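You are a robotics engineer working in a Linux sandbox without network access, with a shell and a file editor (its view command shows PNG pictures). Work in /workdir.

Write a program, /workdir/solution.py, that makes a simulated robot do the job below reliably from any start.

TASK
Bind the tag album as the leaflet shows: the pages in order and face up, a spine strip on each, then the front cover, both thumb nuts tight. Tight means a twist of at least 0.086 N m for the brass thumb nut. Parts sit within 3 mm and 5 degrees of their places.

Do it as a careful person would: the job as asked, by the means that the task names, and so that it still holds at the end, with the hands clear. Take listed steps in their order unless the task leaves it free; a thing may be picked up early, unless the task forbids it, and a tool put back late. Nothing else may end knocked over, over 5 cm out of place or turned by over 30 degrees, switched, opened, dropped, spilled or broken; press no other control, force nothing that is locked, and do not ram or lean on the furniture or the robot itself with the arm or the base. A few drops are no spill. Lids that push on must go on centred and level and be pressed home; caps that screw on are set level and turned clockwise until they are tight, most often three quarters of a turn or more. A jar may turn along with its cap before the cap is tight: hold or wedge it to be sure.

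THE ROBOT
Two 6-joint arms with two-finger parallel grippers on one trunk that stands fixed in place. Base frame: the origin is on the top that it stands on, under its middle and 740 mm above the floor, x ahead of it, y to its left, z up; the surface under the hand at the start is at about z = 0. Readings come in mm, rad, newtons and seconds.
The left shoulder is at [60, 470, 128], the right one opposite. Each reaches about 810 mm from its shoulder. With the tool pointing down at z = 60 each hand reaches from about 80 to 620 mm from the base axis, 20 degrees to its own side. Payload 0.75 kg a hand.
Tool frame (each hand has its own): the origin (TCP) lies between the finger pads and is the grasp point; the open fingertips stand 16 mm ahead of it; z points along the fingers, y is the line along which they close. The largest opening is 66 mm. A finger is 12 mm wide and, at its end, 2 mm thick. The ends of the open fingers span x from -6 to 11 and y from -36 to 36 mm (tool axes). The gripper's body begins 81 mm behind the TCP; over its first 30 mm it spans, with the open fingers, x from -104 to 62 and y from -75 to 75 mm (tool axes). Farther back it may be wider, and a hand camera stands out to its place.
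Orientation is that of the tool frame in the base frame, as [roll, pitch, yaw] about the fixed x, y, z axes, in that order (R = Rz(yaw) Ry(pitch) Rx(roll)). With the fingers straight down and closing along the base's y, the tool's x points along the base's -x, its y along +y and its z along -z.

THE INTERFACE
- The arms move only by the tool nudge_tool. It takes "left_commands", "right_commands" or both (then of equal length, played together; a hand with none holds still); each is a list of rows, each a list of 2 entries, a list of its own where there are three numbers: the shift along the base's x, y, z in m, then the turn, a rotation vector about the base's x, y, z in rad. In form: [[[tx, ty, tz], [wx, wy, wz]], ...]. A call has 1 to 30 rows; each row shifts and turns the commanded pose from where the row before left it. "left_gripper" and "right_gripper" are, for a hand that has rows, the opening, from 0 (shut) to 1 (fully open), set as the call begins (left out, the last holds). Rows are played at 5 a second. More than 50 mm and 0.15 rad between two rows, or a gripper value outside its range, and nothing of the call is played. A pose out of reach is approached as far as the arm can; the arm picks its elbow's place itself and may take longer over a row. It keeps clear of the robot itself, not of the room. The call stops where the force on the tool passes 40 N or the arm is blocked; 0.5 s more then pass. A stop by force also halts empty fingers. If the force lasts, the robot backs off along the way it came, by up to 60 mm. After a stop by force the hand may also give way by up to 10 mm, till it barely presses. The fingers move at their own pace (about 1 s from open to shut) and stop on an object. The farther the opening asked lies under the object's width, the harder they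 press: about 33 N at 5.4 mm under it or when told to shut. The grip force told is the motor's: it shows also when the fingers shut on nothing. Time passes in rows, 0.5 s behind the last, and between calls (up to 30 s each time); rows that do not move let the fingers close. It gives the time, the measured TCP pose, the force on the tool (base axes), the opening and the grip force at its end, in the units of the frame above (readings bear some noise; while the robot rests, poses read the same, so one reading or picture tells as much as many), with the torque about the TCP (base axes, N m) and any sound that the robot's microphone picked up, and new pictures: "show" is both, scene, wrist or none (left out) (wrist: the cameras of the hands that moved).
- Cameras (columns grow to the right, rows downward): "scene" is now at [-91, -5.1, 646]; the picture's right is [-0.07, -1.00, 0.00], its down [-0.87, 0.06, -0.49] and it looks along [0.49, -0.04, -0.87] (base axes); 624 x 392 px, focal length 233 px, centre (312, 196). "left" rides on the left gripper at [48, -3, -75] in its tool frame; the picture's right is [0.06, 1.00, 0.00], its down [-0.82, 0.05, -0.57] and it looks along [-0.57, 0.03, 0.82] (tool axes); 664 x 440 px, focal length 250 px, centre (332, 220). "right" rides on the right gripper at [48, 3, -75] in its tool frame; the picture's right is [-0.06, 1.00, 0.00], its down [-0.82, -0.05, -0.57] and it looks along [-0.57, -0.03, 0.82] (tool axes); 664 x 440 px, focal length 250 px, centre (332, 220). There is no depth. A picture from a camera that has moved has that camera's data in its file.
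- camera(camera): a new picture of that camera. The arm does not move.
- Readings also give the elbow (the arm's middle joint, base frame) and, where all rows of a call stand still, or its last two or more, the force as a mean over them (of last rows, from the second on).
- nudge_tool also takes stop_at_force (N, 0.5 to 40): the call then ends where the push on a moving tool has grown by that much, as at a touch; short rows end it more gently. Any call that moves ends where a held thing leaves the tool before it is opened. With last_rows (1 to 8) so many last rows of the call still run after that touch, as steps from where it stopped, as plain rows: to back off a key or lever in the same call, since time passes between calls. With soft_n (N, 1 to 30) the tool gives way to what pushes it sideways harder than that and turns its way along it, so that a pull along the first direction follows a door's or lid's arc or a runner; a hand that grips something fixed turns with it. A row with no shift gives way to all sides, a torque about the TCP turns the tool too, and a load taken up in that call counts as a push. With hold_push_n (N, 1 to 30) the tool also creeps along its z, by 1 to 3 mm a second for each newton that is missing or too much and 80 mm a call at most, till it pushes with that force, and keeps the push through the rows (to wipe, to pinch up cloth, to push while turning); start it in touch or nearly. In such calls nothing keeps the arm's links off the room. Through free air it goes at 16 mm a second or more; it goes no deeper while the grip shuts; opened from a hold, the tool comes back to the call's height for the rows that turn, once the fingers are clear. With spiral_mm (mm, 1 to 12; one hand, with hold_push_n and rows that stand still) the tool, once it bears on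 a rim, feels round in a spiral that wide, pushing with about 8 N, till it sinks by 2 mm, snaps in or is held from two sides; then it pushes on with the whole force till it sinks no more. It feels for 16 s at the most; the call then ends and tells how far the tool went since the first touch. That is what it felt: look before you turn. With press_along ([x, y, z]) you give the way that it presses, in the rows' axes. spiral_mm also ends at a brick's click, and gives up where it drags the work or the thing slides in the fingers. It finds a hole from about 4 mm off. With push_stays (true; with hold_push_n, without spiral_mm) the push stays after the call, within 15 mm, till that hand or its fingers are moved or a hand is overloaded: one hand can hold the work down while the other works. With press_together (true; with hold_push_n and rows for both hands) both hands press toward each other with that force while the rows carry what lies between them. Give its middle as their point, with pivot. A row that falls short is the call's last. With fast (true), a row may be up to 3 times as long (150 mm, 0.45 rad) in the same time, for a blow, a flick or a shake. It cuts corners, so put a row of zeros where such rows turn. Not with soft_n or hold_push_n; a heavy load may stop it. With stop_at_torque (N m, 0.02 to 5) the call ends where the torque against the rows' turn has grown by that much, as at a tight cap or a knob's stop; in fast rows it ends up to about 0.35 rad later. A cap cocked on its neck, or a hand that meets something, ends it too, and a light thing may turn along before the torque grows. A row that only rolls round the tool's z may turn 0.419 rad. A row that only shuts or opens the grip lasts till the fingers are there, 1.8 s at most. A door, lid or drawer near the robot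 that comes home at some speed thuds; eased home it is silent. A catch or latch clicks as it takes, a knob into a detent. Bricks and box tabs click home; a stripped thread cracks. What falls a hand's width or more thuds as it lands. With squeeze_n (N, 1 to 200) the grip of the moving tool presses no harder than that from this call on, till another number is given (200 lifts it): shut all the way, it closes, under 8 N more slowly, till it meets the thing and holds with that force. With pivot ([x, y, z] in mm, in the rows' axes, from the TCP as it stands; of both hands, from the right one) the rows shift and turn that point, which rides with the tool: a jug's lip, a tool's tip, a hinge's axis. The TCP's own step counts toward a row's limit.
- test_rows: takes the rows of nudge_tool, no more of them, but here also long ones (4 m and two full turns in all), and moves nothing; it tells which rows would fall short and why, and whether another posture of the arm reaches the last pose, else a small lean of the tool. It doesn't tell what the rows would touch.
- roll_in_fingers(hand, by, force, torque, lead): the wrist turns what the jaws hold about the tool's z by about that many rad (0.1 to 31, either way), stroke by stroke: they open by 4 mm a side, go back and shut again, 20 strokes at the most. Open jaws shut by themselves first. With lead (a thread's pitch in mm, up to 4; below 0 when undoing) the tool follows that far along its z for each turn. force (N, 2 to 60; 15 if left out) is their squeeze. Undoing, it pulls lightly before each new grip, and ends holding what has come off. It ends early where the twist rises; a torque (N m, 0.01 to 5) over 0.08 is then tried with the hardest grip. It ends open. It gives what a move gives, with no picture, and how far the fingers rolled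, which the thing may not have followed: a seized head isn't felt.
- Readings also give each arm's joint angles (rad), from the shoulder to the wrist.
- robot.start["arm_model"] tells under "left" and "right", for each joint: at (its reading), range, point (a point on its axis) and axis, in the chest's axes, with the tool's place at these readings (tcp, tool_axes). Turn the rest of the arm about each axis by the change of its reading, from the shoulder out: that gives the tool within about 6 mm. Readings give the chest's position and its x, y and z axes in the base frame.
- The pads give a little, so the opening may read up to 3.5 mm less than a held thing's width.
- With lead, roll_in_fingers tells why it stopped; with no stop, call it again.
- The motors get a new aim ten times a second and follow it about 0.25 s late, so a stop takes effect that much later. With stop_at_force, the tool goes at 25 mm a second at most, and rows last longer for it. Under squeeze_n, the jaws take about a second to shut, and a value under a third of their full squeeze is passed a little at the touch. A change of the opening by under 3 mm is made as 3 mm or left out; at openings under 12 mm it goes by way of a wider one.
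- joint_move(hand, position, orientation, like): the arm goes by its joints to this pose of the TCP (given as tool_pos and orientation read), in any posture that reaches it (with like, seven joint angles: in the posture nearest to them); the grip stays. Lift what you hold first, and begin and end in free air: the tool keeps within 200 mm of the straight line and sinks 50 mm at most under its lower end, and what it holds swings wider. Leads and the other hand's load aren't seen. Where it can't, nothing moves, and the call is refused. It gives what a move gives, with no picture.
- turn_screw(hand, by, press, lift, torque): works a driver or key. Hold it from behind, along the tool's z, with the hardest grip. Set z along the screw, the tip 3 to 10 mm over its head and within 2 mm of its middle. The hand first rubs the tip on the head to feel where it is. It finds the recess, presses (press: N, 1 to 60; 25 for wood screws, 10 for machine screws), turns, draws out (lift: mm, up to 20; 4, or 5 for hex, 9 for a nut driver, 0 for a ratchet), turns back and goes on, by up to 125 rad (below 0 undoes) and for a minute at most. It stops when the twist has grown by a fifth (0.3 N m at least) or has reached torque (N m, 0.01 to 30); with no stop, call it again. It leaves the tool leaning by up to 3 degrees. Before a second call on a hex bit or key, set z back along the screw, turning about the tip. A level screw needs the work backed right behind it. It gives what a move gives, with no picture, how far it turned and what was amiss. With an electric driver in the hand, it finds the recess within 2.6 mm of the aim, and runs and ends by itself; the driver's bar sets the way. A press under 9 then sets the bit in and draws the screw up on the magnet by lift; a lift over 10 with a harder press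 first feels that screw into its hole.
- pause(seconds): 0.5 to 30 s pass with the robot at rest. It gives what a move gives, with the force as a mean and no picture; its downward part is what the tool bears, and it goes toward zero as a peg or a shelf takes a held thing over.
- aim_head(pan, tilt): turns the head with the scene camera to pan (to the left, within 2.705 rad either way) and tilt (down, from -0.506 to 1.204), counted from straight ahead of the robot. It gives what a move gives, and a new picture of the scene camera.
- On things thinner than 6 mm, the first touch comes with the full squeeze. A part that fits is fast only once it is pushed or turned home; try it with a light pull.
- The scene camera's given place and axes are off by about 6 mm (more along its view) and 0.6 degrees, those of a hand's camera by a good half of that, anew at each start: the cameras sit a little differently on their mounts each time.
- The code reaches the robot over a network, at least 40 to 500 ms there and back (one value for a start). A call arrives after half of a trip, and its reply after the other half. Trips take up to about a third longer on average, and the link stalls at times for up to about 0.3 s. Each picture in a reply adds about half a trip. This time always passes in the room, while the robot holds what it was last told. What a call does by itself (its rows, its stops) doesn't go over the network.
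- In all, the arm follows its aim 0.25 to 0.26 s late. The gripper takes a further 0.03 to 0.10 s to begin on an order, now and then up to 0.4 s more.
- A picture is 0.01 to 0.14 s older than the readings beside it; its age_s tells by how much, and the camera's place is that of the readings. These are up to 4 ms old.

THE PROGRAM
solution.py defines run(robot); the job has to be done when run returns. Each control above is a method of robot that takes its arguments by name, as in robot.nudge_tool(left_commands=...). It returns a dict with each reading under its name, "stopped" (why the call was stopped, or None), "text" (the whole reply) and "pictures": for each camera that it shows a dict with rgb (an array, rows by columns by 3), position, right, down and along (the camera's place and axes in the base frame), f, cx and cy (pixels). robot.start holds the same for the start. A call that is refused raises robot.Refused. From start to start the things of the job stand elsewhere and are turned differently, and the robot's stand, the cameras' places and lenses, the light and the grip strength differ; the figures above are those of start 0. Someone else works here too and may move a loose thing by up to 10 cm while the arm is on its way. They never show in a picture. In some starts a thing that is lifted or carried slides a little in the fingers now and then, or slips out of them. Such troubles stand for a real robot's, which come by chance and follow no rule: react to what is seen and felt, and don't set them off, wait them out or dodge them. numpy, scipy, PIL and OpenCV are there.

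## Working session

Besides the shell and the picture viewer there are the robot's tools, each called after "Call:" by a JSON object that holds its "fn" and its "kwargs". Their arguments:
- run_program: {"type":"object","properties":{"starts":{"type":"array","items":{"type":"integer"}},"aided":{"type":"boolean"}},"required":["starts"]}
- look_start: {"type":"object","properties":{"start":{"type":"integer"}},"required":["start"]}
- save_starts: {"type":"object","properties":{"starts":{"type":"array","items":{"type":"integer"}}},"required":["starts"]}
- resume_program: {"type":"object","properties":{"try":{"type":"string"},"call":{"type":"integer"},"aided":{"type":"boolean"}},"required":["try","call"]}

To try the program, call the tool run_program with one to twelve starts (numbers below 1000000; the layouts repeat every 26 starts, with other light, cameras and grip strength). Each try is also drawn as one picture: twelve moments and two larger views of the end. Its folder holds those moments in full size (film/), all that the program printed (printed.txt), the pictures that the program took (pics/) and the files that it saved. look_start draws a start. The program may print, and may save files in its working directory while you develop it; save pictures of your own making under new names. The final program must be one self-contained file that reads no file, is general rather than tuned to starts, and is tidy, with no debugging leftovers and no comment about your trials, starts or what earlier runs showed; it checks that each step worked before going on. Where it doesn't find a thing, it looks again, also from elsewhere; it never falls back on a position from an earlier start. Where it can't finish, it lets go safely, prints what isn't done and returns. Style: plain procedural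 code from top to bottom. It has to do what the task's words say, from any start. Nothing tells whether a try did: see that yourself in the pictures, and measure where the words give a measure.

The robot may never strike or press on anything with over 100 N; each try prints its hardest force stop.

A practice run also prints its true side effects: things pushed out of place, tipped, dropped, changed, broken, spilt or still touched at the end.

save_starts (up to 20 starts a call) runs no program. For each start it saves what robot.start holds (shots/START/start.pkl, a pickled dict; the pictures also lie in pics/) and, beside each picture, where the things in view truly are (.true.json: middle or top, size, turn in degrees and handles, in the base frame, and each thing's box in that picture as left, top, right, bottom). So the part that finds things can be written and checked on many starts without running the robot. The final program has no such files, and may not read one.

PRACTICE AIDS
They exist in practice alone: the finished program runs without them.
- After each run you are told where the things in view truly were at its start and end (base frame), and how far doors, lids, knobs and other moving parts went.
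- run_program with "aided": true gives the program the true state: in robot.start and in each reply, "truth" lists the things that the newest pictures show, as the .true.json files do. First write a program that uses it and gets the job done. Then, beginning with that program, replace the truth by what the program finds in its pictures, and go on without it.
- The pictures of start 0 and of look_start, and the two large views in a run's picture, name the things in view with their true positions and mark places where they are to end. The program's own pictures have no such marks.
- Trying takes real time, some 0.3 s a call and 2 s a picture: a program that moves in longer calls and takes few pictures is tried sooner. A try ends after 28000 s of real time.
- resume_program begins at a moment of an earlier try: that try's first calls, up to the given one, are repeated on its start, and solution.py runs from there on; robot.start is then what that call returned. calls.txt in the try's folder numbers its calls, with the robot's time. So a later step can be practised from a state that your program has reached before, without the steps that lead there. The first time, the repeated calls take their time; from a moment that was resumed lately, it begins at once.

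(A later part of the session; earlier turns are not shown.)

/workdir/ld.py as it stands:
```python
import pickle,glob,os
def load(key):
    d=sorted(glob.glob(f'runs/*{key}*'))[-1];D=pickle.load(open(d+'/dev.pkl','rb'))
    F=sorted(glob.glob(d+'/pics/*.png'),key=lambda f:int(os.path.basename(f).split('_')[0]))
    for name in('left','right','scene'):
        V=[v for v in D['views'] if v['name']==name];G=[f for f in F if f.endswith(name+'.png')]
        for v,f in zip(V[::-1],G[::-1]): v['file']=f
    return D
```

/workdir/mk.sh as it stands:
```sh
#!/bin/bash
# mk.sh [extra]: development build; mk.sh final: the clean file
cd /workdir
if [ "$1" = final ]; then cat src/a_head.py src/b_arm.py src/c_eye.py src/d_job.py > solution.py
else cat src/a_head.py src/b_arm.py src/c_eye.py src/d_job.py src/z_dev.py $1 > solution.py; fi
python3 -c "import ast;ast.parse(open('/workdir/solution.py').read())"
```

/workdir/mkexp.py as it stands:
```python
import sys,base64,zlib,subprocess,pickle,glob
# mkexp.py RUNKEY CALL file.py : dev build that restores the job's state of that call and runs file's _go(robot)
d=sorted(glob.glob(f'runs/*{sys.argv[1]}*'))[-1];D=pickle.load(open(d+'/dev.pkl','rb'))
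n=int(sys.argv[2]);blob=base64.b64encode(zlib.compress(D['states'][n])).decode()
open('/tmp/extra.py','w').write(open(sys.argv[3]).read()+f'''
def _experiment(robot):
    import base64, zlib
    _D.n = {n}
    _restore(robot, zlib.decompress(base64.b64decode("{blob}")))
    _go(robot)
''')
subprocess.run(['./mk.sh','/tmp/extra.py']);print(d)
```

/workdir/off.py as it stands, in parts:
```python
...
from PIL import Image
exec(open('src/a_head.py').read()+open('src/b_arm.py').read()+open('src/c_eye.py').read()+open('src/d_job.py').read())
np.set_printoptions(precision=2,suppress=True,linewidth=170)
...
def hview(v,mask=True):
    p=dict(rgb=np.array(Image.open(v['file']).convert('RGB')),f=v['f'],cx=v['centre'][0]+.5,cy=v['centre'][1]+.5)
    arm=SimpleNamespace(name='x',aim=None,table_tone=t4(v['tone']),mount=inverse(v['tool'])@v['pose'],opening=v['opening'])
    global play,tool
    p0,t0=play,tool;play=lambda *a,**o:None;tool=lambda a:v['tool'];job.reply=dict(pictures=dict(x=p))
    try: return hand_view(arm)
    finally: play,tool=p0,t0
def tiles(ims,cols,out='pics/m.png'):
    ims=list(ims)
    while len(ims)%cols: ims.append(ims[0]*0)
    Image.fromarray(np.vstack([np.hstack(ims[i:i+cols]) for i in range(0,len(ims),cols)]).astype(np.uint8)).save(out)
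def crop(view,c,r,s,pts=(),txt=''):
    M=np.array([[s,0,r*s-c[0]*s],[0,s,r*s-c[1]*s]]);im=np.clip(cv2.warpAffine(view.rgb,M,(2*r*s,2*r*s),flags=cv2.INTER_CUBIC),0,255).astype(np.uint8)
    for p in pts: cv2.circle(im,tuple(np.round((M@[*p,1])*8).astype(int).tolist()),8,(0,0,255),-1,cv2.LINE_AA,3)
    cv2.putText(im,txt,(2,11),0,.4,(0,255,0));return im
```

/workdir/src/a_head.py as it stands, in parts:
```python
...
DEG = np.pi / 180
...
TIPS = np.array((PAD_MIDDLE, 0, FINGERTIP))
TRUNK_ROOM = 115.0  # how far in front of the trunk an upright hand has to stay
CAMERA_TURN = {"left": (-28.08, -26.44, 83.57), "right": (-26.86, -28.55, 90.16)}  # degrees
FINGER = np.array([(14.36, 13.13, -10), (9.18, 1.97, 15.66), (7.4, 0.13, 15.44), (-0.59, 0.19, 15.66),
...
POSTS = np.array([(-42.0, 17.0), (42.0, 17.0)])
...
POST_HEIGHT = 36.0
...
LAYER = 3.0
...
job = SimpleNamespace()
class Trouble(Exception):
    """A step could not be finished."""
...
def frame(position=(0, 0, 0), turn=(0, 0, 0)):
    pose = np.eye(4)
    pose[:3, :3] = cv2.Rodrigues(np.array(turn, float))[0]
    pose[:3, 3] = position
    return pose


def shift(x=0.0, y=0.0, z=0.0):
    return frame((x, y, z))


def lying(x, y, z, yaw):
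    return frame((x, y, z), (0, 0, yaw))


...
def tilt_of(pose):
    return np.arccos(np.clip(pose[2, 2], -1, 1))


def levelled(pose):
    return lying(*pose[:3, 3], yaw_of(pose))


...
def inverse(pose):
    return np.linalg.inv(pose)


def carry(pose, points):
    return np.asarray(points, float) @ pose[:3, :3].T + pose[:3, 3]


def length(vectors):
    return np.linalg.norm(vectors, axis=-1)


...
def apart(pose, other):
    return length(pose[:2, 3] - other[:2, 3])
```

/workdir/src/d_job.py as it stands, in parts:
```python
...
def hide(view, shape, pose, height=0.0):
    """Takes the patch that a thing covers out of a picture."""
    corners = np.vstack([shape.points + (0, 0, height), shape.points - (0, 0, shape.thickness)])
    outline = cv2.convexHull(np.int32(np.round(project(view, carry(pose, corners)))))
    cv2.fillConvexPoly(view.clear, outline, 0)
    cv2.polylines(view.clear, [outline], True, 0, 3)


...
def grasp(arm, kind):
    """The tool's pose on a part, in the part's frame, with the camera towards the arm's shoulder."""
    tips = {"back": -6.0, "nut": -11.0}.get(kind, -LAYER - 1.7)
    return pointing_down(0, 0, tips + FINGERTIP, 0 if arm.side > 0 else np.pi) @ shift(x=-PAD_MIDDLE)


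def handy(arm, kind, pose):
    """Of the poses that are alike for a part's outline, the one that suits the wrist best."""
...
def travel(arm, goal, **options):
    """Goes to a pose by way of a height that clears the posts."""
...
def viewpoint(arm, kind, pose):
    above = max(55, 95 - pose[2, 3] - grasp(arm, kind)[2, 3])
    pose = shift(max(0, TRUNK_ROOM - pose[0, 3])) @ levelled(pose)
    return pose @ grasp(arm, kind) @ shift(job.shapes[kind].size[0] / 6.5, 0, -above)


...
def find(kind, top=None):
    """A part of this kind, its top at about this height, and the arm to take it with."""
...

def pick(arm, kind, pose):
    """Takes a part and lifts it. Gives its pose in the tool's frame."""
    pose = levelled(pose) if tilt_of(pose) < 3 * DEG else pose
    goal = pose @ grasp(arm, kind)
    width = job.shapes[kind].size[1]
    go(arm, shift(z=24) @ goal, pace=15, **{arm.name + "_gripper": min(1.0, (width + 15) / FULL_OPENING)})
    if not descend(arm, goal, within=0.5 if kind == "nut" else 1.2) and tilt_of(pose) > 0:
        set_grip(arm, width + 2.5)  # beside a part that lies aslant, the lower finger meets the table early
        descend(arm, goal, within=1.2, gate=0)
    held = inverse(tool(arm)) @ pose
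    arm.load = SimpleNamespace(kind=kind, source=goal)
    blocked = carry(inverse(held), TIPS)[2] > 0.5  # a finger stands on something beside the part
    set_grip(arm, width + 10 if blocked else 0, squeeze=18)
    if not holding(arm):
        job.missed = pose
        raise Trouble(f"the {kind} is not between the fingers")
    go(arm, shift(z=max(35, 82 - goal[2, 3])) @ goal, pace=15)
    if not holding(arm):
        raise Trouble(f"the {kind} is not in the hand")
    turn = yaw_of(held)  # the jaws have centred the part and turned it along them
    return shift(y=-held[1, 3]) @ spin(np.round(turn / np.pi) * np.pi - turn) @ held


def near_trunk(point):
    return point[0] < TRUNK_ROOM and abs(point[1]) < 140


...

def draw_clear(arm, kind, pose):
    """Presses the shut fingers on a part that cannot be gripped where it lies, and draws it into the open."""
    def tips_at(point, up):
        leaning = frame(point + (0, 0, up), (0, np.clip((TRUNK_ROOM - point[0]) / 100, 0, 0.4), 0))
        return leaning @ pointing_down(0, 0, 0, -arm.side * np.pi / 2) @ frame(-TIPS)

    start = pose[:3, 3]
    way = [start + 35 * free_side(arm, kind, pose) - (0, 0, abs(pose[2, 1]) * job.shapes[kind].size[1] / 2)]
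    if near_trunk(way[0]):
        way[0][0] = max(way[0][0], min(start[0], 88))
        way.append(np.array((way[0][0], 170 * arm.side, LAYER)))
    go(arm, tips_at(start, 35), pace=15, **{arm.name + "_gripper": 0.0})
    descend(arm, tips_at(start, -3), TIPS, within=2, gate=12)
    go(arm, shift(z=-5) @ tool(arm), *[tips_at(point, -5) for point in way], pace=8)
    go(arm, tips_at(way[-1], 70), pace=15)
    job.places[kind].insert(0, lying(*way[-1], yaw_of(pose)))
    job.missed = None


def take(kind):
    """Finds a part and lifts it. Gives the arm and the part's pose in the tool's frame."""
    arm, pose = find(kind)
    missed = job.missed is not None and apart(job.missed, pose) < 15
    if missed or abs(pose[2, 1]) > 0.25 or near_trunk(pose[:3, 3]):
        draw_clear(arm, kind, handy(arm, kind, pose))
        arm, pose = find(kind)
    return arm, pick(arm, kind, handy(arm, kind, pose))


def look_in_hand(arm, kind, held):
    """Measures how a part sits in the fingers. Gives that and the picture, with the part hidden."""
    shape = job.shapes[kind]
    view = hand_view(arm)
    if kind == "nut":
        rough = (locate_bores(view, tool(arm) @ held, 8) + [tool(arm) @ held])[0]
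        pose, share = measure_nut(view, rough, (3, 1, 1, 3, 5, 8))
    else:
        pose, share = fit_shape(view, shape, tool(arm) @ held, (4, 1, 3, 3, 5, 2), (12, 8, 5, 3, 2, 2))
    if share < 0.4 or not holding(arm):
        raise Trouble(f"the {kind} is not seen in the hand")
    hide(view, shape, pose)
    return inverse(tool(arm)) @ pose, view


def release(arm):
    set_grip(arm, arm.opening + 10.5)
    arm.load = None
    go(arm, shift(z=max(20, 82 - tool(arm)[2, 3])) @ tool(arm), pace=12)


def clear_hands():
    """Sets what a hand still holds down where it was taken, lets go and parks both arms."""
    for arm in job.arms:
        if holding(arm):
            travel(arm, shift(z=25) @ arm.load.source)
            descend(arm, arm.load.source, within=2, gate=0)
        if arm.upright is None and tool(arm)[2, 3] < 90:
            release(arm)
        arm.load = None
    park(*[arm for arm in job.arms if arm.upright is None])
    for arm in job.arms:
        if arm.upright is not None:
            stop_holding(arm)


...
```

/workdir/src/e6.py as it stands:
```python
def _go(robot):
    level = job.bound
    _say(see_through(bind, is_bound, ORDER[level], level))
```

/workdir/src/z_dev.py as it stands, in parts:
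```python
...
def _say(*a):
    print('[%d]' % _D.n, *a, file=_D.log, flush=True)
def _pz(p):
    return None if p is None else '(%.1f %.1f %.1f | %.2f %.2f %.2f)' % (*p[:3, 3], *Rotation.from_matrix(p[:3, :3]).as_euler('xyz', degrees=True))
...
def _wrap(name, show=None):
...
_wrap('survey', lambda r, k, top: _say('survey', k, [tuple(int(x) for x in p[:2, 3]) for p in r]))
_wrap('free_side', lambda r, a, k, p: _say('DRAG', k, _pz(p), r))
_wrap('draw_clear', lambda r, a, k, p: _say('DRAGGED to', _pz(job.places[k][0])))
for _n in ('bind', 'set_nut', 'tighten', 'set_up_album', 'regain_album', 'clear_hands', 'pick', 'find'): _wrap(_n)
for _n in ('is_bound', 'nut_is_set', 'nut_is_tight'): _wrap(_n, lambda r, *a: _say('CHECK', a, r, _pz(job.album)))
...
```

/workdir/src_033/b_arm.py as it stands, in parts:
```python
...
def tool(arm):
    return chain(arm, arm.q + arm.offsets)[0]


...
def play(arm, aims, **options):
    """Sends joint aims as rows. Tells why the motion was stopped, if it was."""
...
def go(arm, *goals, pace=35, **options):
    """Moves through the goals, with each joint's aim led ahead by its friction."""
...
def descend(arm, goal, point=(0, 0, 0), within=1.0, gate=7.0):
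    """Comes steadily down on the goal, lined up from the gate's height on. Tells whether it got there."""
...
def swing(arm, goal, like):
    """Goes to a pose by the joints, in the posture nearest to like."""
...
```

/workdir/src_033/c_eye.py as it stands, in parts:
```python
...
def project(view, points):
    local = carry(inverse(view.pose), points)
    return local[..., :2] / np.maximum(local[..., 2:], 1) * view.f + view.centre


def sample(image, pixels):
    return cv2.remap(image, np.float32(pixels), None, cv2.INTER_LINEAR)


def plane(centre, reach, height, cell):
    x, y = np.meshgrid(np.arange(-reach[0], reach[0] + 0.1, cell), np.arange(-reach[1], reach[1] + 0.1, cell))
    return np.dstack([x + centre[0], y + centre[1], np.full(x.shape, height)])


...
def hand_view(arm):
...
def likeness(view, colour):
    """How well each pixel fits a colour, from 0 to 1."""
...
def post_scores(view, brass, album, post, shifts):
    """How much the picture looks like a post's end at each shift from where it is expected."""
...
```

```bash
cd /workdir; python3 - <<'E'
p='src/d_job.py';s=open(p).read()
a=s.index('def near_trunk(point):');b=s.index('def look_in_hand(')
s=s[:a]+s[b:]
s=s.replace('''def pick(arm, kind, pose):
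    """Takes a part and lifts it. Gives its pose in the tool's frame."""
    pose = levelled(pose) if tilt_of(pose) < 3 * DEG else pose
    goal = pose @ grasp(arm, kind)
''','''def pick(arm, kind, pose, off_middle=np.eye(4)):
    """Takes a part and lifts it. Gives its pose in the tool's frame."""
    pose = levelled(pose) if tilt_of(pose) < 3 * DEG else pose
    goal = pose @ grasp(arm, kind) @ off_middle
''')
s=s.replace('''def clear_hands():''','''def draw_clear(arm, kind, pose):
    """Presses the shut fingers on a part that lies close beside something, and draws it to the barer side."""
    view, half, clutter = hand_view(arm), job.shapes[kind].size[1] / 2, []
    hide(view, job.shapes["back"], job.album, LAYER * job.bound)
    for side in (-1, 1):
        pixels = project(view, carry(pose, plane((0, side * (half + 9)), (20, 5), 0, 1)))
        clutter.append(np.mean(np.abs(sample(view.tone, pixels)) @ (1, 1, 0, 0.3) - sample(view.clear, pixels)))
    side = np.sign(clutter[0] - clutter[1])
    start = levelled(pose) @ shift(y=side * (8 - half)) @ grasp(arm, kind)
    go(arm, shift(z=40) @ start, pace=15, **{arm.name + "_gripper": 0.0})
    descend(arm, start, TIPS, within=1.5, gate=16)
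    play(arm, [arm.aim] * 5, hold_push_n=10)
    go(arm, frame(side * (half + 25) * levelled(pose)[:3, 1]) @ tool(arm), pace=4, hold_push_n=10)
    go(arm, shift(z=95 - tool(arm)[2, 3]) @ tool(arm), pace=15)
    swing(arm, tool(arm), arm.q)


def lay_aside(arm, kind, pose):
    """Takes a part by its outer end, with the hand leaning outwards, and lays it on the open table."""
    outer_end = frame(TIPS + (max(0, job.shapes[kind].size[0] / 2 - 20), 0, 0), (0, -20 * DEG, 0)) @ frame(-TIPS)
    spot = lying(140, 200 * arm.side, job.shapes[kind].thickness, -np.pi / 2)
    goal = spot @ inverse(pick(arm, kind, pose, outer_end))
    job.places[kind].insert(0, spot)
    travel(arm, shift(z=25) @ goal)
    descend(arm, goal, within=3, gate=0)
    release(arm)


def take(kind):
    """Finds a part, frees it if the hand has no room round it, and lifts it. Gives the arm and how it is held."""
    arm, pose = find(kind)
    pose = handy(arm, kind, pose)
    if job.missed is not None and apart(job.missed, pose) < 15:
        job.missed = None
        draw_clear(arm, kind, pose)
    elif length(carry(pose @ grasp(arm, kind), GRIPPER_ENDS)[:, :2]).min() < TRUNK_RADIUS:
        lay_aside(arm, kind, pose)
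    else:
        return arm, pick(arm, kind, pose)
    raise Trouble(f"the {kind} had to be moved into the open")


def clear_hands():''')
s=s.replace("shift(max(0, TRUNK_ROOM - pose[0, 3]))","shift(max(0, 115 - pose[0, 3]))")
s=s.replace('''    pose = shift(max(0, 115 - pose[0, 3])) @ levelled(pose)
''','''    pose = shift(max(0, 115 - pose[0, 3])) @ levelled(pose)  # not too near the trunk
''')
open(p,'w').write(s)
p='src/a_head.py';s=open(p).read()
s=s.replace('''TRUNK_ROOM = 115.0  # how far in front of the trunk an upright hand has to stay
''','''GRIPPER_ENDS = np.array([(0, -75, -96), (0, 75, -96)])
TRUNK_RADIUS = 52.0
''')
open(p,'w').write(s)
p='src/z_dev.py';s=open(p).read()
s=s.replace("_wrap('free_side', lambda r, a, k, p: _say('DRAG', k, _pz(p), r))\n_wrap('draw_clear', lambda r, a, k, p: _say('DRAGGED to', _pz(job.places[k][0])))\n","_wrap('lay_aside', lambda r, a, k, p: _say('ASIDE', k, _pz(p)))\n_wrap('draw_clear', lambda r, a, k, p: _say('DRAGGED', k, _pz(p), 'to', _pz(tool(a))))\n")
open(p,'w').write(s)
E
python3 mkexp.py 033_start10 262 src/e6.py
```

```text
runs/033_start10
```

Call:
{"fn": "resume_program", "kwargs": {"try": "runs/033_start10", "call": 262, "aided": true}}

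```text
start 10: the program ran to its end; ended at 614 s after 86 calls; force stops 0; side effects: none; picture: runs/039_start10/film.png
truly, at the start (base frame, mm): album back with two posts middle [268.0, 45.0, 23.0], turned -118.0 degrees; black spine strip middle [232.0, -300.0, 16.0], turned -90.0 degrees; teal tag page middle [340.0, 247.0, 17.0], turned -94.0 degrees; black spine strip middle [274.0, -300.0, 16.0], turned -90.0 degrees; cream tag page middle [264.0, 412.0, 17.0], turned -94.0 degrees; black spine strip middle [316.0, -300.0, 16.0], turned -90.0 degrees; red tag page middle [350.0, 406.0, 17.0], turned -94.0 degrees; black spine strip middle [358.0, -300.0, 16.0], turned -90.0 degrees; blue tag page middle [254.0, 252.0, 17.0], turned -94.0 degrees; album front cover middle [338.0, -140.0, 16.0], turned -90.0 degrees; brass thumb nut middle [250.0, -122.0, 13.0], turned 93.0 degrees; brass thumb nut middle [247.0, -172.0, 13.0], turned -90.0 degrees; album parts board middle [295.0, -220.0, 7.0], turned -90.0 degrees; tag page board middle [302.0, 329.0, 7.0], turned -94.0 degrees; tag album leaflet middle [535.0, -13.0, 133.0], turned -91.0 degrees; red ribbon reel middle [575.0, -400.0, 12.0], turned -90.0 degrees
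truly, at the end (base frame, mm): album back with two posts middle [156.0, 5.0, 23.0], turned -90.0 degrees; teal tag page middle [156.0, 5.0, 12.0], turned -89.0 degrees; black spine strip middle [274.0, -300.0, 16.0], turned -90.0 degrees; cream tag page middle [156.0, 6.0, 18.0], turned -89.0 degrees; black spine strip middle [316.0, -300.0, 16.0], turned -90.0 degrees; red tag page middle [350.0, 406.0, 17.0], turned -94.0 degrees; black spine strip middle [358.0, -300.0, 16.0], turned -90.0 degrees; blue tag page middle [254.0, 252.0, 17.0], turned -94.0 degrees; album front cover middle [338.0, -140.0, 16.0], turned -90.0 degrees; brass thumb nut middle [250.0, -122.0, 13.0], turned 93.0 degrees; brass thumb nut middle [247.0, -172.0, 13.0], turned -90.0 degrees; napkin middle [250.0, -503.0, 20.0], its own corners [[241.0, -415.0, 1.0], [227.0, -485.0, 6.0], [240.0, -607.0, 1.0], [331.0, -444.0, 1.0]], 24% lying open; album parts board middle [295.0, -220.0, 7.0], turned -90.0 degrees; red ribbon reel middle [575.0, -400.0, 12.0], turned -90.0 degrees; tag page board middle [302.0, 329.0, 7.0], turned -94.0 degrees; tag album leaflet middle [535.0, -13.0, 133.0], turned -91.0 degrees
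trying again: the cream page had to be moved into the open
```

```bash
cd /workdir; grep -v "  fit\| nut \|nudge_tool\|NOTE" runs/039_start10/dev.txt | cut -c1-200 | head -40; python3 mkexp.py 033_start11 374 src/e6.py
```

```text
[262] == bind [cream page 2]
[264]   measure cream page [(124.1 28.8 12.2 | 20.96 0.29 -90.39) 0.83]
[266]   measure cream page [(124.3 28.7 12.5 | 21.17 0.44 -90.14) 0.95]
[278]   descend False z 23.4 [-0.74 -0.05 -5.75] [0.19 0.6  0.69] F [0.1, 0.8, 4.2]
[284]   descend False z 23.4 [-0.36  0.17 -3.87] [0.17 0.45 0.57] F [-0.1, 2.6, 8.7]
[285]    before grip cream tag page [123.0, 26.0, 13.0] -92.0 (120.7 76.1 27.3 | 157.17 18.27 81.67)
[286]    opening 53.3
[292]   descend True z 17.8 [-0.7  -0.33 -0.1 ] [ 0.06  0.05 -0.19] F [-1.1, 4.2, 3.1]
[294] ASIDE cream page (124.3 28.7 12.5 | 21.17 0.44 -90.14)
[294] bind TROUBLE the cream page had to be moved into the open
[297] == regain_album []
[300]   posts [1.8  1.31] [0.21 0.25 0.  ] -0.04
[303]   posts [1.83 1.35] [-0.06 -0.33  0.  ] -0.11
[303] CHECK ('cream page', 2) False (157.6 7.8 9.0 | 0.00 0.00 -89.20)
[303] == bind [cream page 2]
[306]   measure cream page [(140.5 199.8 2.9 | 0.56 0.23 -90.35) 0.96]
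[320]   descend False z 14.2 [ 0.96  0.46 -1.5 ] [0.51 0.4  0.68] F [1.5, -0.7, 14.2]
[321]    before grip cream tag page [142.0, 197.0, 3.0] -91.0 (139.5 196.4 15.7 | 179.59 0.62 89.08)
[322]    opening 53.0
[327]   descend True z 72.8 [ 0.39 -0.31  0.69] [ 0.2   0.24 -0.25] F [0.2, -0.2, 1.7]
[328]   held cream page (4.0 0.1 12.5 | -179.58 -0.49 179.91) opening 53.0 grip 15.8
[328]   posts [1.49 1.27] [-0.17  0.31  0.  ] 0.36
[340]   descend True z 56.1 [-0.2   0.08  0.88] [-0.15 -0.47 -0.01] F [0.2, -0.3, 1.1]
[341]   held cream page (4.1 0.1 12.5 | -179.73 -0.44 179.92) opening 53.0 grip 15.9
[344]   descend True z 31.0 [-0.17 -0.81 -0.47] [-0.09 -0.61 -0.13] F [-0.5, 0.2, 2.1]
[348]   posts [1.44 1.56] [-0.36 -0.15  0.  ] -0.09
[348] CHECK ('cream page', 2) True (157.8 8.3 9.0 | 0.00 0.00 -88.94)
[348] True
runs/033_start11
```

Call:
{"fn": "resume_program", "kwargs": {"try": "runs/033_start11", "call": 374, "aided": true}}

```text
start 11: the program ran to its end; ended at 1089 s after 264 calls; force stops 0; side effects: none; picture: runs/040_start11/film.png
truly, at the start (base frame, mm): album back with two posts middle [311.0, 13.0, 23.0], turned -159.0 degrees; black spine strip middle [234.0, -303.0, 16.0], turned -85.0 degrees; teal tag page middle [340.0, 229.0, 17.0], turned -92.0 degrees; black spine strip middle [275.0, -299.0, 16.0], turned -85.0 degrees; cream tag page middle [259.0, 392.0, 17.0], turned -92.0 degrees; black spine strip middle [317.0, -295.0, 16.0], turned -85.0 degrees; red tag page middle [345.0, 389.0, 17.0], turned -92.0 degrees; black spine strip middle [359.0, -291.0, 16.0], turned -85.0 degrees; blue tag page middle [254.0, 232.0, 17.0], turned -92.0 degrees; album front cover middle [324.0, -134.0, 16.0], turned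 -85.0 degrees; brass thumb nut middle [231.0, -110.0, 13.0], turned -85.0 degrees; brass thumb nut middle [237.0, -174.0, 13.0], turned -85.0 degrees; tag album leaflet middle [558.0, 71.0, 133.0], turned -102.0 degrees; tag page board middle [299.0, 310.0, 7.0], turned -92.0 degrees; album parts board middle [289.0, -217.0, 7.0], turned -85.0 degrees
truly, at the end (base frame, mm): album back with two posts middle [165.0, -7.0, 23.0], turned -86.0 degrees; black spine strip middle [170.0, -5.0, 28.0], turned -102.0 degrees; teal tag page middle [164.0, -7.0, 12.0], turned -86.0 degrees; cream tag page middle [164.0, -7.0, 18.0], turned -86.0 degrees; red tag page middle [165.0, -7.0, 24.0], turned -85.0 degrees; black spine strip middle [364.0, -293.0, 16.0], turned -86.0 degrees; blue tag page middle [254.0, 232.0, 17.0], turned -92.0 degrees; album front cover middle [332.0, -135.0, 16.0], turned -86.0 degrees; brass thumb nut middle [244.0, -173.0, 13.0], turned -86.0 degrees; rumpled yellow t-shirt middle [240.0, 624.0, 28.0], its own corners (two of the hem, then the upper outer ends) [[177.0, 642.0, 2.0], [206.0, 555.0, 2.0], [236.0, 528.0, 1.0], [196.0, 706.0, 1.0]], the middle of its top edge [339.0, 603.0, 2.0], 20% lying open; tag page board middle [299.0, 310.0, 7.0], turned -92.0 degrees; album parts board middle [297.0, -218.0, 7.0], turned -86.0 degrees; pad of kraft card middle [595.0, 620.0, 9.0], turned -83.0 degrees; tag album leaflet middle [558.0, 71.0, 133.0], turned -102.0 degrees
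trying again: the strip is not between the fingers
trying again: the strip had to be moved into the open
trying again: the right arm was stopped: stopped in row 6 (right hand): the held thing left the tool; the commanded pose is now the measured one
trying again: the strip is not between the fingers
trying again: the strip had to be moved into the open
trying again: the back is not between the fingers
trying again: the back is not between the fingers
```

```bash
cd /workdir; grep -v "  fit\| nut \|nudge_tool\|NOTE" runs/040_start11/dev.txt | cut -c1-200 | head -60
```

```text
[374] == bind [strip 5]
[376]   measure strip [(146.4 -86.0 23.9 | -20.85 0.70 1.81) 0.33]
[376]   measure strip [(25.4 -6.4 19.3 | -12.89 2.15 172.04) 0.25]
[376]   measure strip [(38.6 -50.1 34.8 | -0.78 -1.53 8.99) 0.21]
[376]   measure strip [(60.8 -59.7 22.6 | -48.43 -1.18 86.78) 0.31]
[376]   measure strip [(194.6 -73.5 24.6 | 77.43 7.06 11.88) 0.25]
[376]   measure strip [(27.9 -27.7 19.6 | 34.68 -1.79 -0.80) 0.18]
[378] survey strip [(122, -393), (149, -453), (131, -531), (182, -150), (353, -288), (80, 369)]
[380]   measure strip [(190.2 -163.2 14.6 | -42.98 -0.31 94.69) 0.78]
[388]   descend True z 22.9 [ 0.9  -0.23  0.13] [-0.13  0.45 -0.2 ] F [-1.7, -0.9, 6.4]
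[389]    before grip black spine strip [179.0, -157.0, 7.0] -86.0 (181.4 -160.7 22.7 | -136.56 0.45 -85.05)
[390]    opening 2.2
[390] pick TROUBLE the strip is not between the fingers
[390] bind TROUBLE the strip is not between the fingers
[394] == regain_album []
[396]   posts [1.43 1.17] [-1.19  0.94  0.  ] 0.02
[398]   posts [1.42 1.09] [ 0.21 -0.4   0.  ] 0.43
[398] CHECK ('strip', 5) False (157.5 -13.6 9.0 | 0.00 0.00 -88.39)
[398] == bind [strip 5]
[400]   measure strip [(190.7 -158.5 2.3 | 0.33 -2.57 94.95) 0.93]
[415]   descend False z 13.6 [ 0.06  0.22 -5.27] [-0.35  0.35  0.06] F [1.8, 0.2, 4.6]
[419] DRAGGED strip (190.7 -158.5 2.3 | -0.33 2.57 -85.05) to (157.7 -151.8 83.1 | -178.34 3.29 -84.42)
[419] bind TROUBLE the strip had to be moved into the open
[422] == regain_album []
[424]   posts [1.42 1.21] [-0.25  0.    0.  ] 0.00
[426]   posts [1.47 1.09] [ 0.46 -0.07  0.  ] 0.09
[426] CHECK ('strip', 5) False (157.4 -13.8 9.0 | 0.00 0.00 -88.30)
[426] == bind [strip 5]
[428]   measure strip [(169.9 -149.9 1.6 | 0.41 -1.07 95.05) 0.93]
[430]   measure strip [(169.6 -150.0 1.9 | 0.01 -1.00 95.22) 0.91]
[441]   descend False z 13.2 [ 0.64 -0.37 -2.99] [-0.07  0.01  0.35] F [-0.8, -2.7, 5.7]
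[442]    before grip black spine strip [166.0, -148.0, 2.0] -85.0 (168.5 -146.7 16.2 | -179.98 0.07 -85.13)
[443]    opening 15.1
[445] go TROUBLE the right arm was stopped: stopped in row 6 (right hand): the held thing left the tool; the commanded pose is now the measured one
[445] bind TROUBLE the right arm was stopped: stopped in row 6 (right hand): the held thing left the tool; the commanded pose is now the measured one
[448] == regain_album []
[450]   posts [1.41 1.07] [ 0.17 -0.09  0.  ] -0.17
[452]   posts [1.38 1.01] [-0.66  0.49  0.  ] 0.07
[452] CHECK ('strip', 5) False (157.8 -13.3 9.0 | 0.00 0.00 -88.39)
[452] == bind [strip 5]
[454]   measure strip [(140.0 -85.2 26.6 | -35.71 -0.41 2.06) 0.29]
[454]   measure strip [(42.6 -45.0 26.5 | 37.32 -0.96 35.68) 0.18]
[454]   measure strip [(167.9 -97.4 33.7 | 0.20 -1.60 95.71) 0.41]
[454]   measure strip [(44.5 -4.7 26.8 | 52.27 -2.32 174.95) 0.14]
[454]   measure strip [(66.8 -51.7 27.9 | -51.08 0.12 86.51) 0.26]
[454]   measure strip [(181.8 -46.7 25.7 | -62.77 1.47 51.55) 0.14]
[456]   measure strip [(168.8 -115.1 19.3 | 25.14 -10.63 93.54) 0.71]
[458]   measure strip [(168.0 -113.6 22.5 | 4.19 -8.73 94.02) 0.72]
[465]   descend True z 34.1 [0.33 1.78 1.72] [ 0.45 -0.09  0.03] F [-2.4, -5.1, 0.2]
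[466]    before grip black spine strip [165.0, -111.0, 16.0] -87.0 (168.5 -113.8 32.5 | 175.69 8.28 -86.04)
[467]    opening 0.0
[467] pick TROUBLE the strip is not between the fingers
[467] bind TROUBLE the strip is not between the fingers
[470] == regain_album []
[472]   posts [1.47 0.93] [-0.38  0.    0.  ] 0.11
[474]   posts [1.5  1.06] [-0.21  0.1   0.  ] -0.17
[474] CHECK ('strip', 5) False (157.9 -12.7 9.0 | 0.00 0.00 -88.45)
[474] == bind [strip 5]
[476]   measure strip [(161.4 -114.0 22.9 | 27.26 -7.96 92.65) 0.71]
[489]   descend True z 34.2 [ 0.18 -0.    0.37] [-0.13  0.15 -0.52] F [0.0, 0.4, 3.9]
```

```bash
cd /workdir; grep -v "  fit\| nut \|nudge_tool\|NOTE" runs/040_start11/dev.txt | cut -c1-200 | sed -n 61,130p; python3 sh.py 040_start11 380,456,458,476 1.1 2
```

```text
[493] DRAGGED strip (161.4 -114.0 22.9 | -27.26 7.96 -87.35) to (191.7 -109.5 88.7 | 179.81 0.56 -87.18)
[493] bind TROUBLE the strip had to be moved into the open
[496] == regain_album []
[498]   posts [1.35 0.92] [-7.69  0.28  0.  ] -7.09
[500]   posts [1.36 0.17] [ 0.98 -0.25  0.  ] -0.19
[500] CHECK ('strip', 5) False (157.9 -5.0 9.0 | 0.00 0.00 -95.54)
[500] == bind [strip 5]
[502]   measure strip [(178.3 -109.4 18.0 | -2.40 -12.81 91.46) 0.92]
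[504]   measure strip [(178.3 -110.2 20.3 | 2.14 -9.87 91.75) 0.75]
[511]   descend True z 31.9 [-0.4   0.35 -0.04] [ 0.32 -0.26 -0.01] F [-0.4, 0.2, 2.0]
[512]    before grip black spine strip [176.0, -108.0, 16.0] -89.0 (179.1 -109.6 31.8 | 177.59 9.57 -88.28)
[513]    opening 15.1
[519]   descend True z 71.4 [-0.47  0.46 -0.32] [ 0.06 -0.01 -0.06] F [1.8, 1.1, 1.8]
[520]   held strip (3.4 -0.1 14.8 | -178.76 -5.55 -0.11) opening 15.1 grip 16.7
[520]   posts [1.25 0.46] [-0.45 -1.36  0.  ] -2.11
[529]   descend True z 57.9 [ 0.09 -0.01 -0.23] [-0.04  0.02  0.19] F [1.0, 2.3, 2.5]
[530]   held strip (4.0 -0.1 14.3 | -177.70 -9.32 -0.05) opening 15.1 grip 16.5
[534]   descend True z 73.5 [0.09 0.79 1.27] [ 0.81 -0.43  1.15] F [0.1, -3.3, 1.0]
[535]   held strip (3.3 -0.1 15.0 | -177.57 -9.40 -0.05) opening 15.1 grip 16.6
[535]   posts [1.29 0.45] [-2.42 -0.98  0.  ] -1.76
[546]   descend True z 57.7 [ 0.24 -0.03 -0.06] [-0.07  0.21  0.4 ] F [-1.9, -7.1, 1.3]
[547]   held strip (3.4 -0.1 14.4 | -176.18 -13.63 -0.10) opening 15.1 grip 16.6
[552]   descend True z 73.2 [ 0.84 -0.81 -0.29] [ 0.   -0.45  1.11] F [0.1, 0.6, 3.6]
[553]   held strip (3.3 -0.1 14.8 | -175.50 -14.05 -0.05) opening 15.1 grip 16.6
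[553]   posts [1.06 0.5 ] [-0.84 -0.76  0.  ] -0.39
[563]   descend True z 57.0 [ 0.08 -0.6   2.33] [-0.38 -0.49  0.23] F [1.4, 5.9, 2.4]
[564]   held strip (3.6 -0.1 14.5 | -177.46 -22.18 0.28) opening 15.1 grip 16.7
[569]   descend True z 72.0 [-0.48  0.93  0.35] [0.67 0.22 0.07] F [-0.5, -0.4, 1.9]
[570]   held strip (3.6 -0.1 14.5 | -177.29 -22.41 0.22) opening 15.1 grip 16.5
[570]   posts [1.36 0.69] [ 4.17 -2.    0.  ] -2.37
[581]   descend True z 55.5 [0.19 1.03 1.85] [0.28 0.29 0.26] F [-2.0, -4.6, 0.0]
[582]   held strip (3.5 -0.1 14.3 | -176.95 -22.01 0.16) opening 15.1 grip 16.7
[584]   descend True z 40.0 [-0.57  0.49 -0.61] [0.01 0.75 0.33] F [2.1, 11.1, 0.3]
[588]   posts [1.12 1.39] [ 3.37 -0.63  0.  ] -0.78
[593]   descend False z 38.3 [ 0.58  3.56 -7.16] [ 0.84  0.2  -0.67] F [-2.4, -5.0, -0.9]
[596]   posts [1.11 1.39] [-0.14  0.1   0.  ] -0.20
[602]   descend False z 38.3 [ 1.78  3.01 -7.54] [ 0.92 -0.25 -0.37] F [-2.2, -4.2, -1.2]
[605]   posts [1.12 1.31] [-0.43  0.26  0.  ] 0.02
[611]   descend False z 38.3 [-2.01  4.21 -7.  ] [ 1.06  0.01 -0.13] F [-1.0, -3.9, -1.4]
[612] CHECK ('strip', 5) False (151.8 -7.4 9.0 | 0.00 0.00 -103.14)
[616] == regain_album []
[619]   posts [1.11 1.33] [ 0.15 -0.53  0.  ] 0.13
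[623]   descend False z 19.0 [ -0.18   0.9  -21.36] [ 0.28 -0.08  0.15] F [-1.2, -5.5, -0.4]
[624]    before grip teal tag page [164.0, -8.0, 12.0] -86.0 (152.1 -5.2 40.5 | 179.99 -0.29 -103.16)
[625]    opening 66.0
[625] pick TROUBLE the back is not between the fingers
[625] regain_album TROUBLE the back is not between the fingers
[629] == regain_album []
[632]   posts [1.1  1.28] [-0.93  1.11  0.  ] 0.99
[636]   descend False z 19.0 [  0.93   0.08 -21.56] [ 0.2   0.28 -0.02] F [-1.4, -6.0, 0.0]
[637]    before grip teal tag page [164.0, -7.0, 12.0] -86.0 (152.3 -3.7 40.9 | -179.68 -0.14 -102.00)
[638]    opening 66.0
[638] pick TROUBLE the back is not between the fingers
[638] regain_album TROUBLE the back is not between the fingers
[638] False
```

View /workdir/pics/m.png

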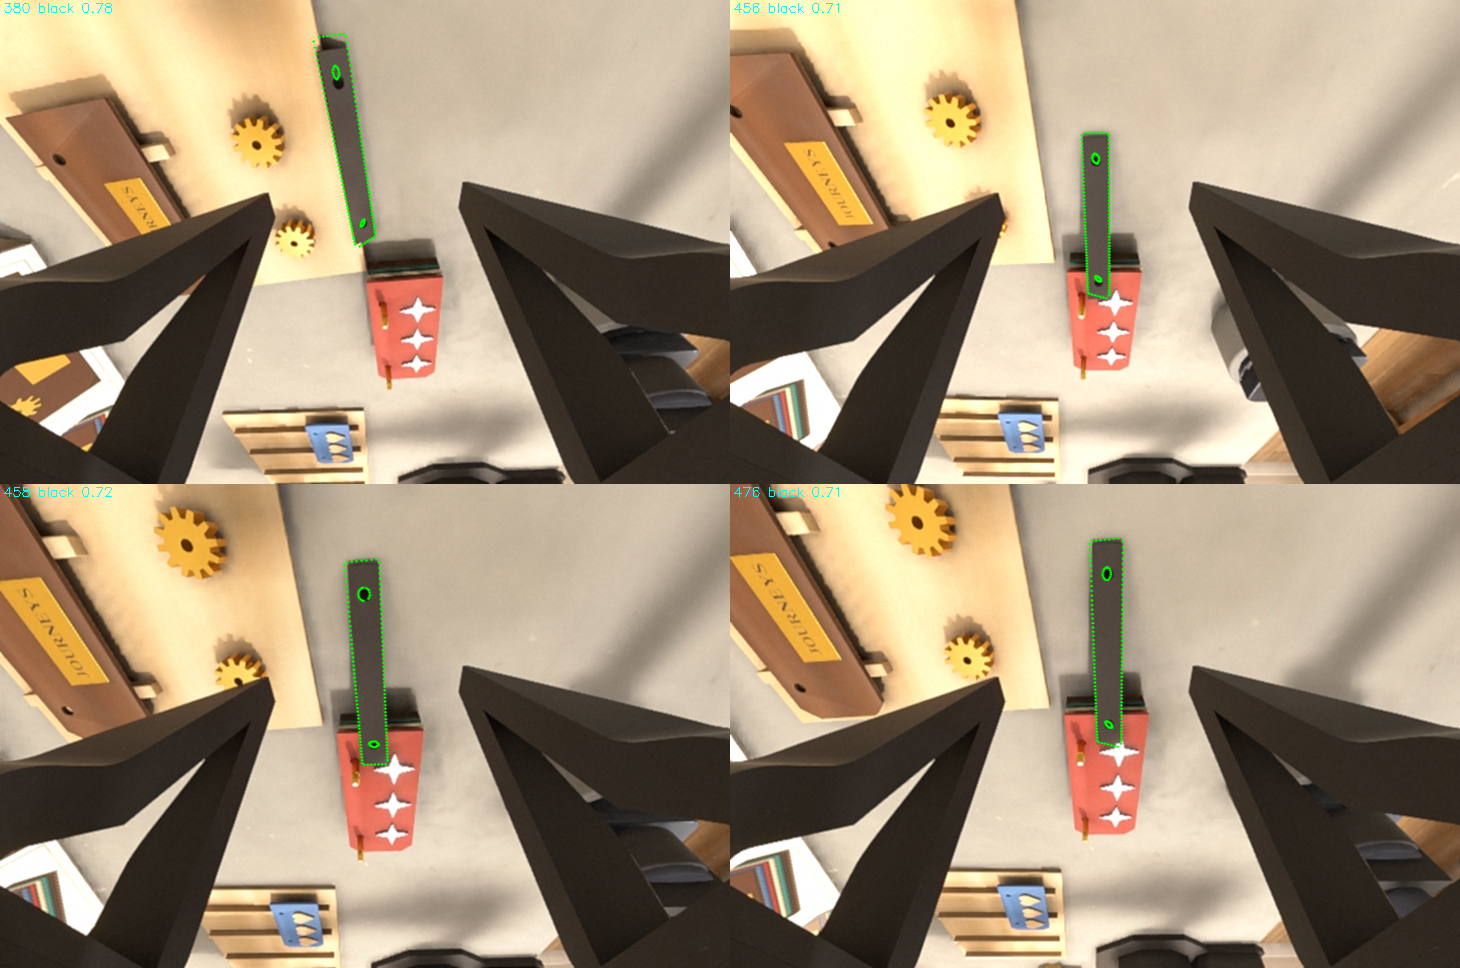

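```bash
cd /workdir; python3 sh.py 040_start11 474,498,500,520,588,596 1.5 3 160,60,500,400
```

```text
(no output)
```

View /workdir/pics/m.png

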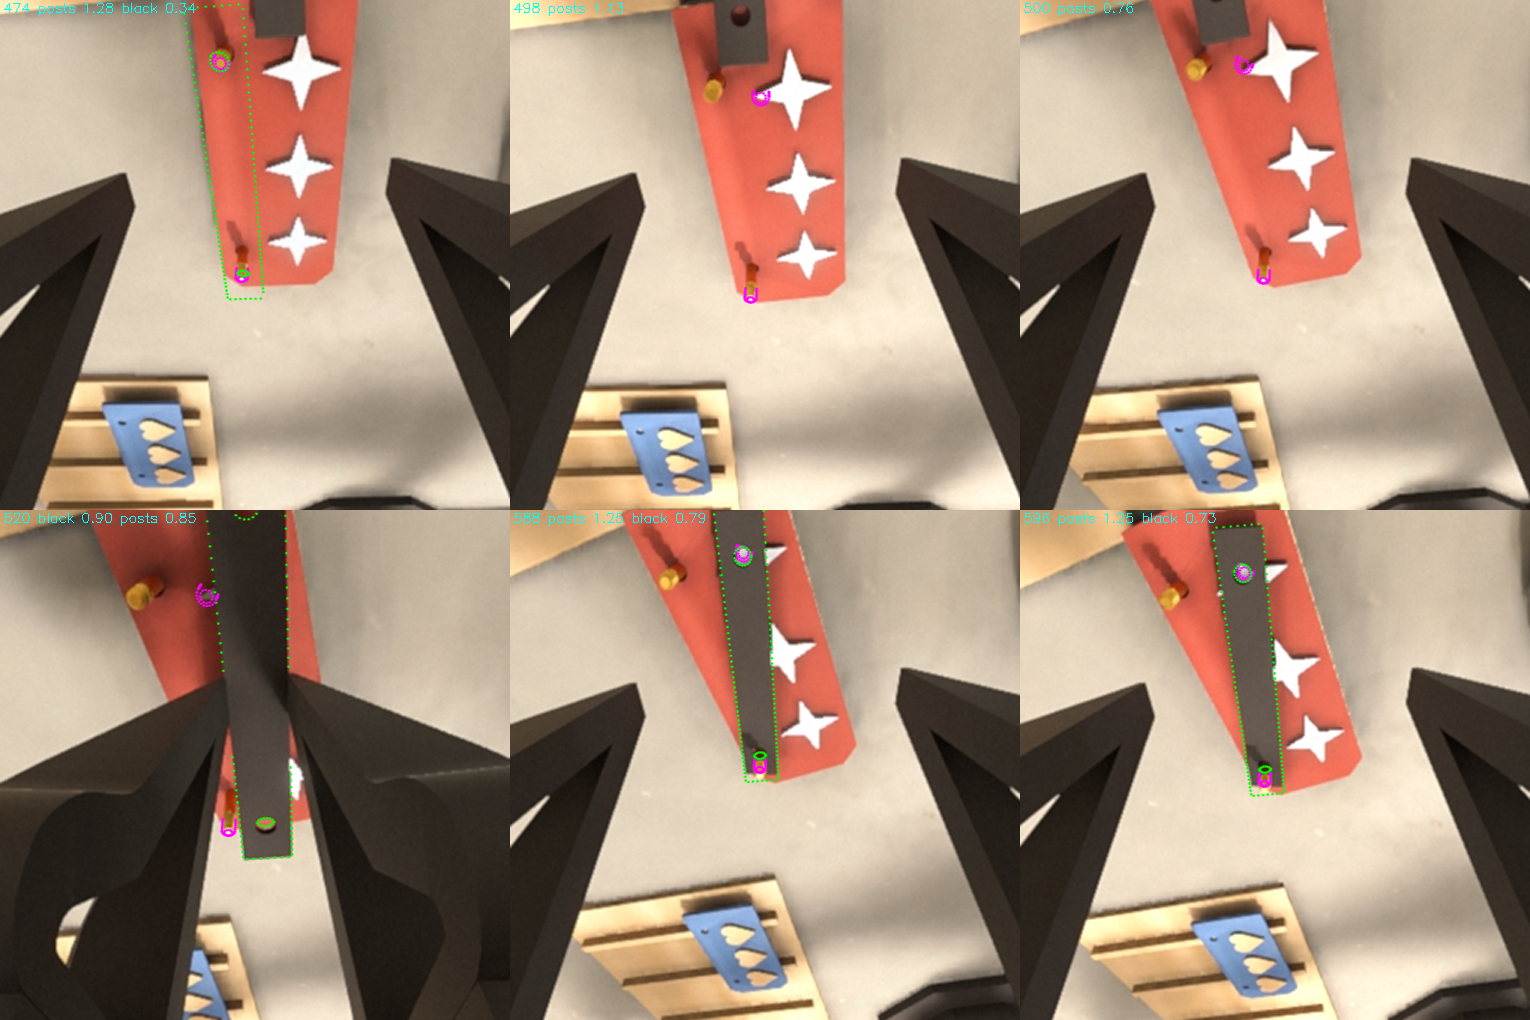

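```bash
cd /workdir; cat off.py ld.py; cat /tmp/b3.py | head -40
```

```text
import pickle,json,glob,sys,os
from PIL import Image
exec(open('src/a_head.py').read()+open('src/b_arm.py').read()+open('src/c_eye.py').read()+open('src/d_job.py').read())
np.set_printoptions(precision=2,suppress=True,linewidth=170)
SH=job.shapes=make_shapes()
def sview(p):
    axes=np.transpose([p['right'],p['down'],p['along']])
    v=make_view(p,frame(p['position'],Rotation.from_matrix(axes).as_rotvec()),np.zeros(4));v.tone-=bare_table_tone(v);return v
NAMES={'album back with two posts':'back','black spine strip':'strip','album front cover':'cover','brass thumb nut':'nut','teal tag page':'teal page','cream tag page':'cream page','red tag page':'red page','blue tag page':'blue page'}
from ld import load
def t4(t): return t if len(t)==4 else np.array([t[0],t[1],t[0]+t[1],t[2]])
def hview(v,mask=True):
    p=dict(rgb=np.array(Image.open(v['file']).convert('RGB')),f=v['f'],cx=v['centre'][0]+.5,cy=v['centre'][1]+.5)
    arm=SimpleNamespace(name='x',aim=None,table_tone=t4(v['tone']),mount=inverse(v['tool'])@v['pose'],opening=v['opening'])
    global play,tool
    p0,t0=play,tool;play=lambda *a,**o:None;tool=lambda a:v['tool'];job.reply=dict(pictures=dict(x=p))
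    try: return hand_view(arm)
    finally: play,tool=p0,t0
def tiles(ims,cols,out='pics/m.png'):
    ims=list(ims)
    while len(ims)%cols: ims.append(ims[0]*0)
    Image.fromarray(np.vstack([np.hstack(ims[i:i+cols]) for i in range(0,len(ims),cols)]).astype(np.uint8)).save(out)
def crop(view,c,r,s,pts=(),txt=''):
    M=np.array([[s,0,r*s-c[0]*s],[0,s,r*s-c[1]*s]]);im=np.clip(cv2.warpAffine(view.rgb,M,(2*r*s,2*r*s),flags=cv2.INTER_CUBIC),0,255).astype(np.uint8)
    for p in pts: cv2.circle(im,tuple(np.round((M@[*p,1])*8).astype(int).tolist()),8,(0,0,255),-1,cv2.LINE_AA,3)
    cv2.putText(im,txt,(2,11),0,.4,(0,255,0));return im
import pickle,glob,os
def load(key):
    d=sorted(glob.glob(f'runs/*{key}*'))[-1];D=pickle.load(open(d+'/dev.pkl','rb'))
    F=sorted(glob.glob(d+'/pics/*.png'),key=lambda f:int(os.path.basename(f).split('_')[0]))
    for name in('left','right','scene'):
        V=[v for v in D['views'] if v['name']==name];G=[f for f in F if f.endswith(name+'.png')]
        for v,f in zip(V[::-1],G[::-1]): v['file']=f
    return D
exec(open('off.py').read())
import re,time
for d in ('032_start9','030_start4','030_start7'):
    D=load(d);txt=open('runs/'+d+'/dev.txt').read()
    ns=sorted({int(m.group(1)) for m in re.finditer(r"\[(\d+)\]   measure back",txt)})[:16]
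    for v in D['views']:
        if v['n'] in ns and v['name']!='scene':
            g=[f for f in v['fits'] if f['colour']=='brown'][0]['guess'];t=time.time()
            p=recognise(hview(v),'back',g,130)
            print(d,v['n'],None if p is None else (p[:3,3].round(),round(yaw_of(p)/DEG)),'%.1fs'%(time.time()-t))
```

```bash
cd /workdir; cat > /tmp/p1.py <<'E'
exec(open('off.py').read())
rows=[];ims=[]
for d in ('030_start1','030_start4','030_start6','030_start7','031_start4','032_start8','033_start10','033_start11','040_start11'):
    D=load(d);R=[]
    for v in D['views']:
        F=[f for f in v['fits'] if f['colour']=='posts']
        if not F or 'file' not in v or any(f['colour']=='brown' and f['guess'][2,3]<20 for f in v['fits']): continue
        f=F[-1]
        if f['share']<.5: continue
        view=hview(v);brass=likeness(view,'brass')
        for k,p in enumerate(POSTS):
            sc=post_scores(view,brass,f['pose'],p,np.array([[0,0,z] for z in np.linspace(-3,2,6)])).max()
            pts=np.array([(*p,POST_HEIGHT-h)+np.array((r*np.cos(a),r*np.sin(a),0)) for h in(0,2,4,6) for r in(1.9,) for a in np.arange(8)*np.pi/4])
            b=sample(brass,project(view,carry(f['pose'],pts))[None])[0]
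            R.append((v['n'],k,sc,b.mean(),length(carry(f['pose'],(*p,36))-view.pose[:3,3])))
            if sc>.6 and b.mean()<.3: ims.append(crop(view,project(view,carry(f['pose'],(*p,36))),16,4,txt='%s %d %.1f %.2f'%(d[1:3]+d[9:],v['n'],sc,b.mean())))
    R=np.array(R);G=R[R[:,2]>.6]
    print(d,len(R),'score pct',np.percentile(R[:,2],(0,5,50)),'brass pct',np.percentile(G[:,3],(0,5,25,50)))
tiles(ims[:60],12)
E
python3 /tmp/p1.py
```

```text
030_start1 42 score pct [0.97 1.13 1.61] brass pct [0.24 0.45 0.64 0.76]
030_start4 40 score pct [0.62 0.8  1.35] brass pct [0.17 0.26 0.38 0.85]
030_start6 42 score pct [0.91 0.98 1.54] brass pct [0.08 0.28 0.7  0.85]
030_start7 66 score pct [0.81 1.01 1.37] brass pct [0.19 0.2  0.41 0.64]
031_start4 8 score pct [0.   0.   0.86] brass pct [0.7  0.73 0.86 0.92]
032_start8 48 score pct [0.   0.91 1.57] brass pct [0.27 0.5  0.71 0.84]
033_start10 34 score pct [1.14 1.22 1.43] brass pct [0.41 0.41 0.45 0.81]
033_start11 66 score pct [0.15 0.92 1.37] brass pct [0.32 0.39 0.54 0.74]
040_start11 38 score pct [0.17 0.25 1.2 ] brass pct [0.   0.   0.44 0.54]
```

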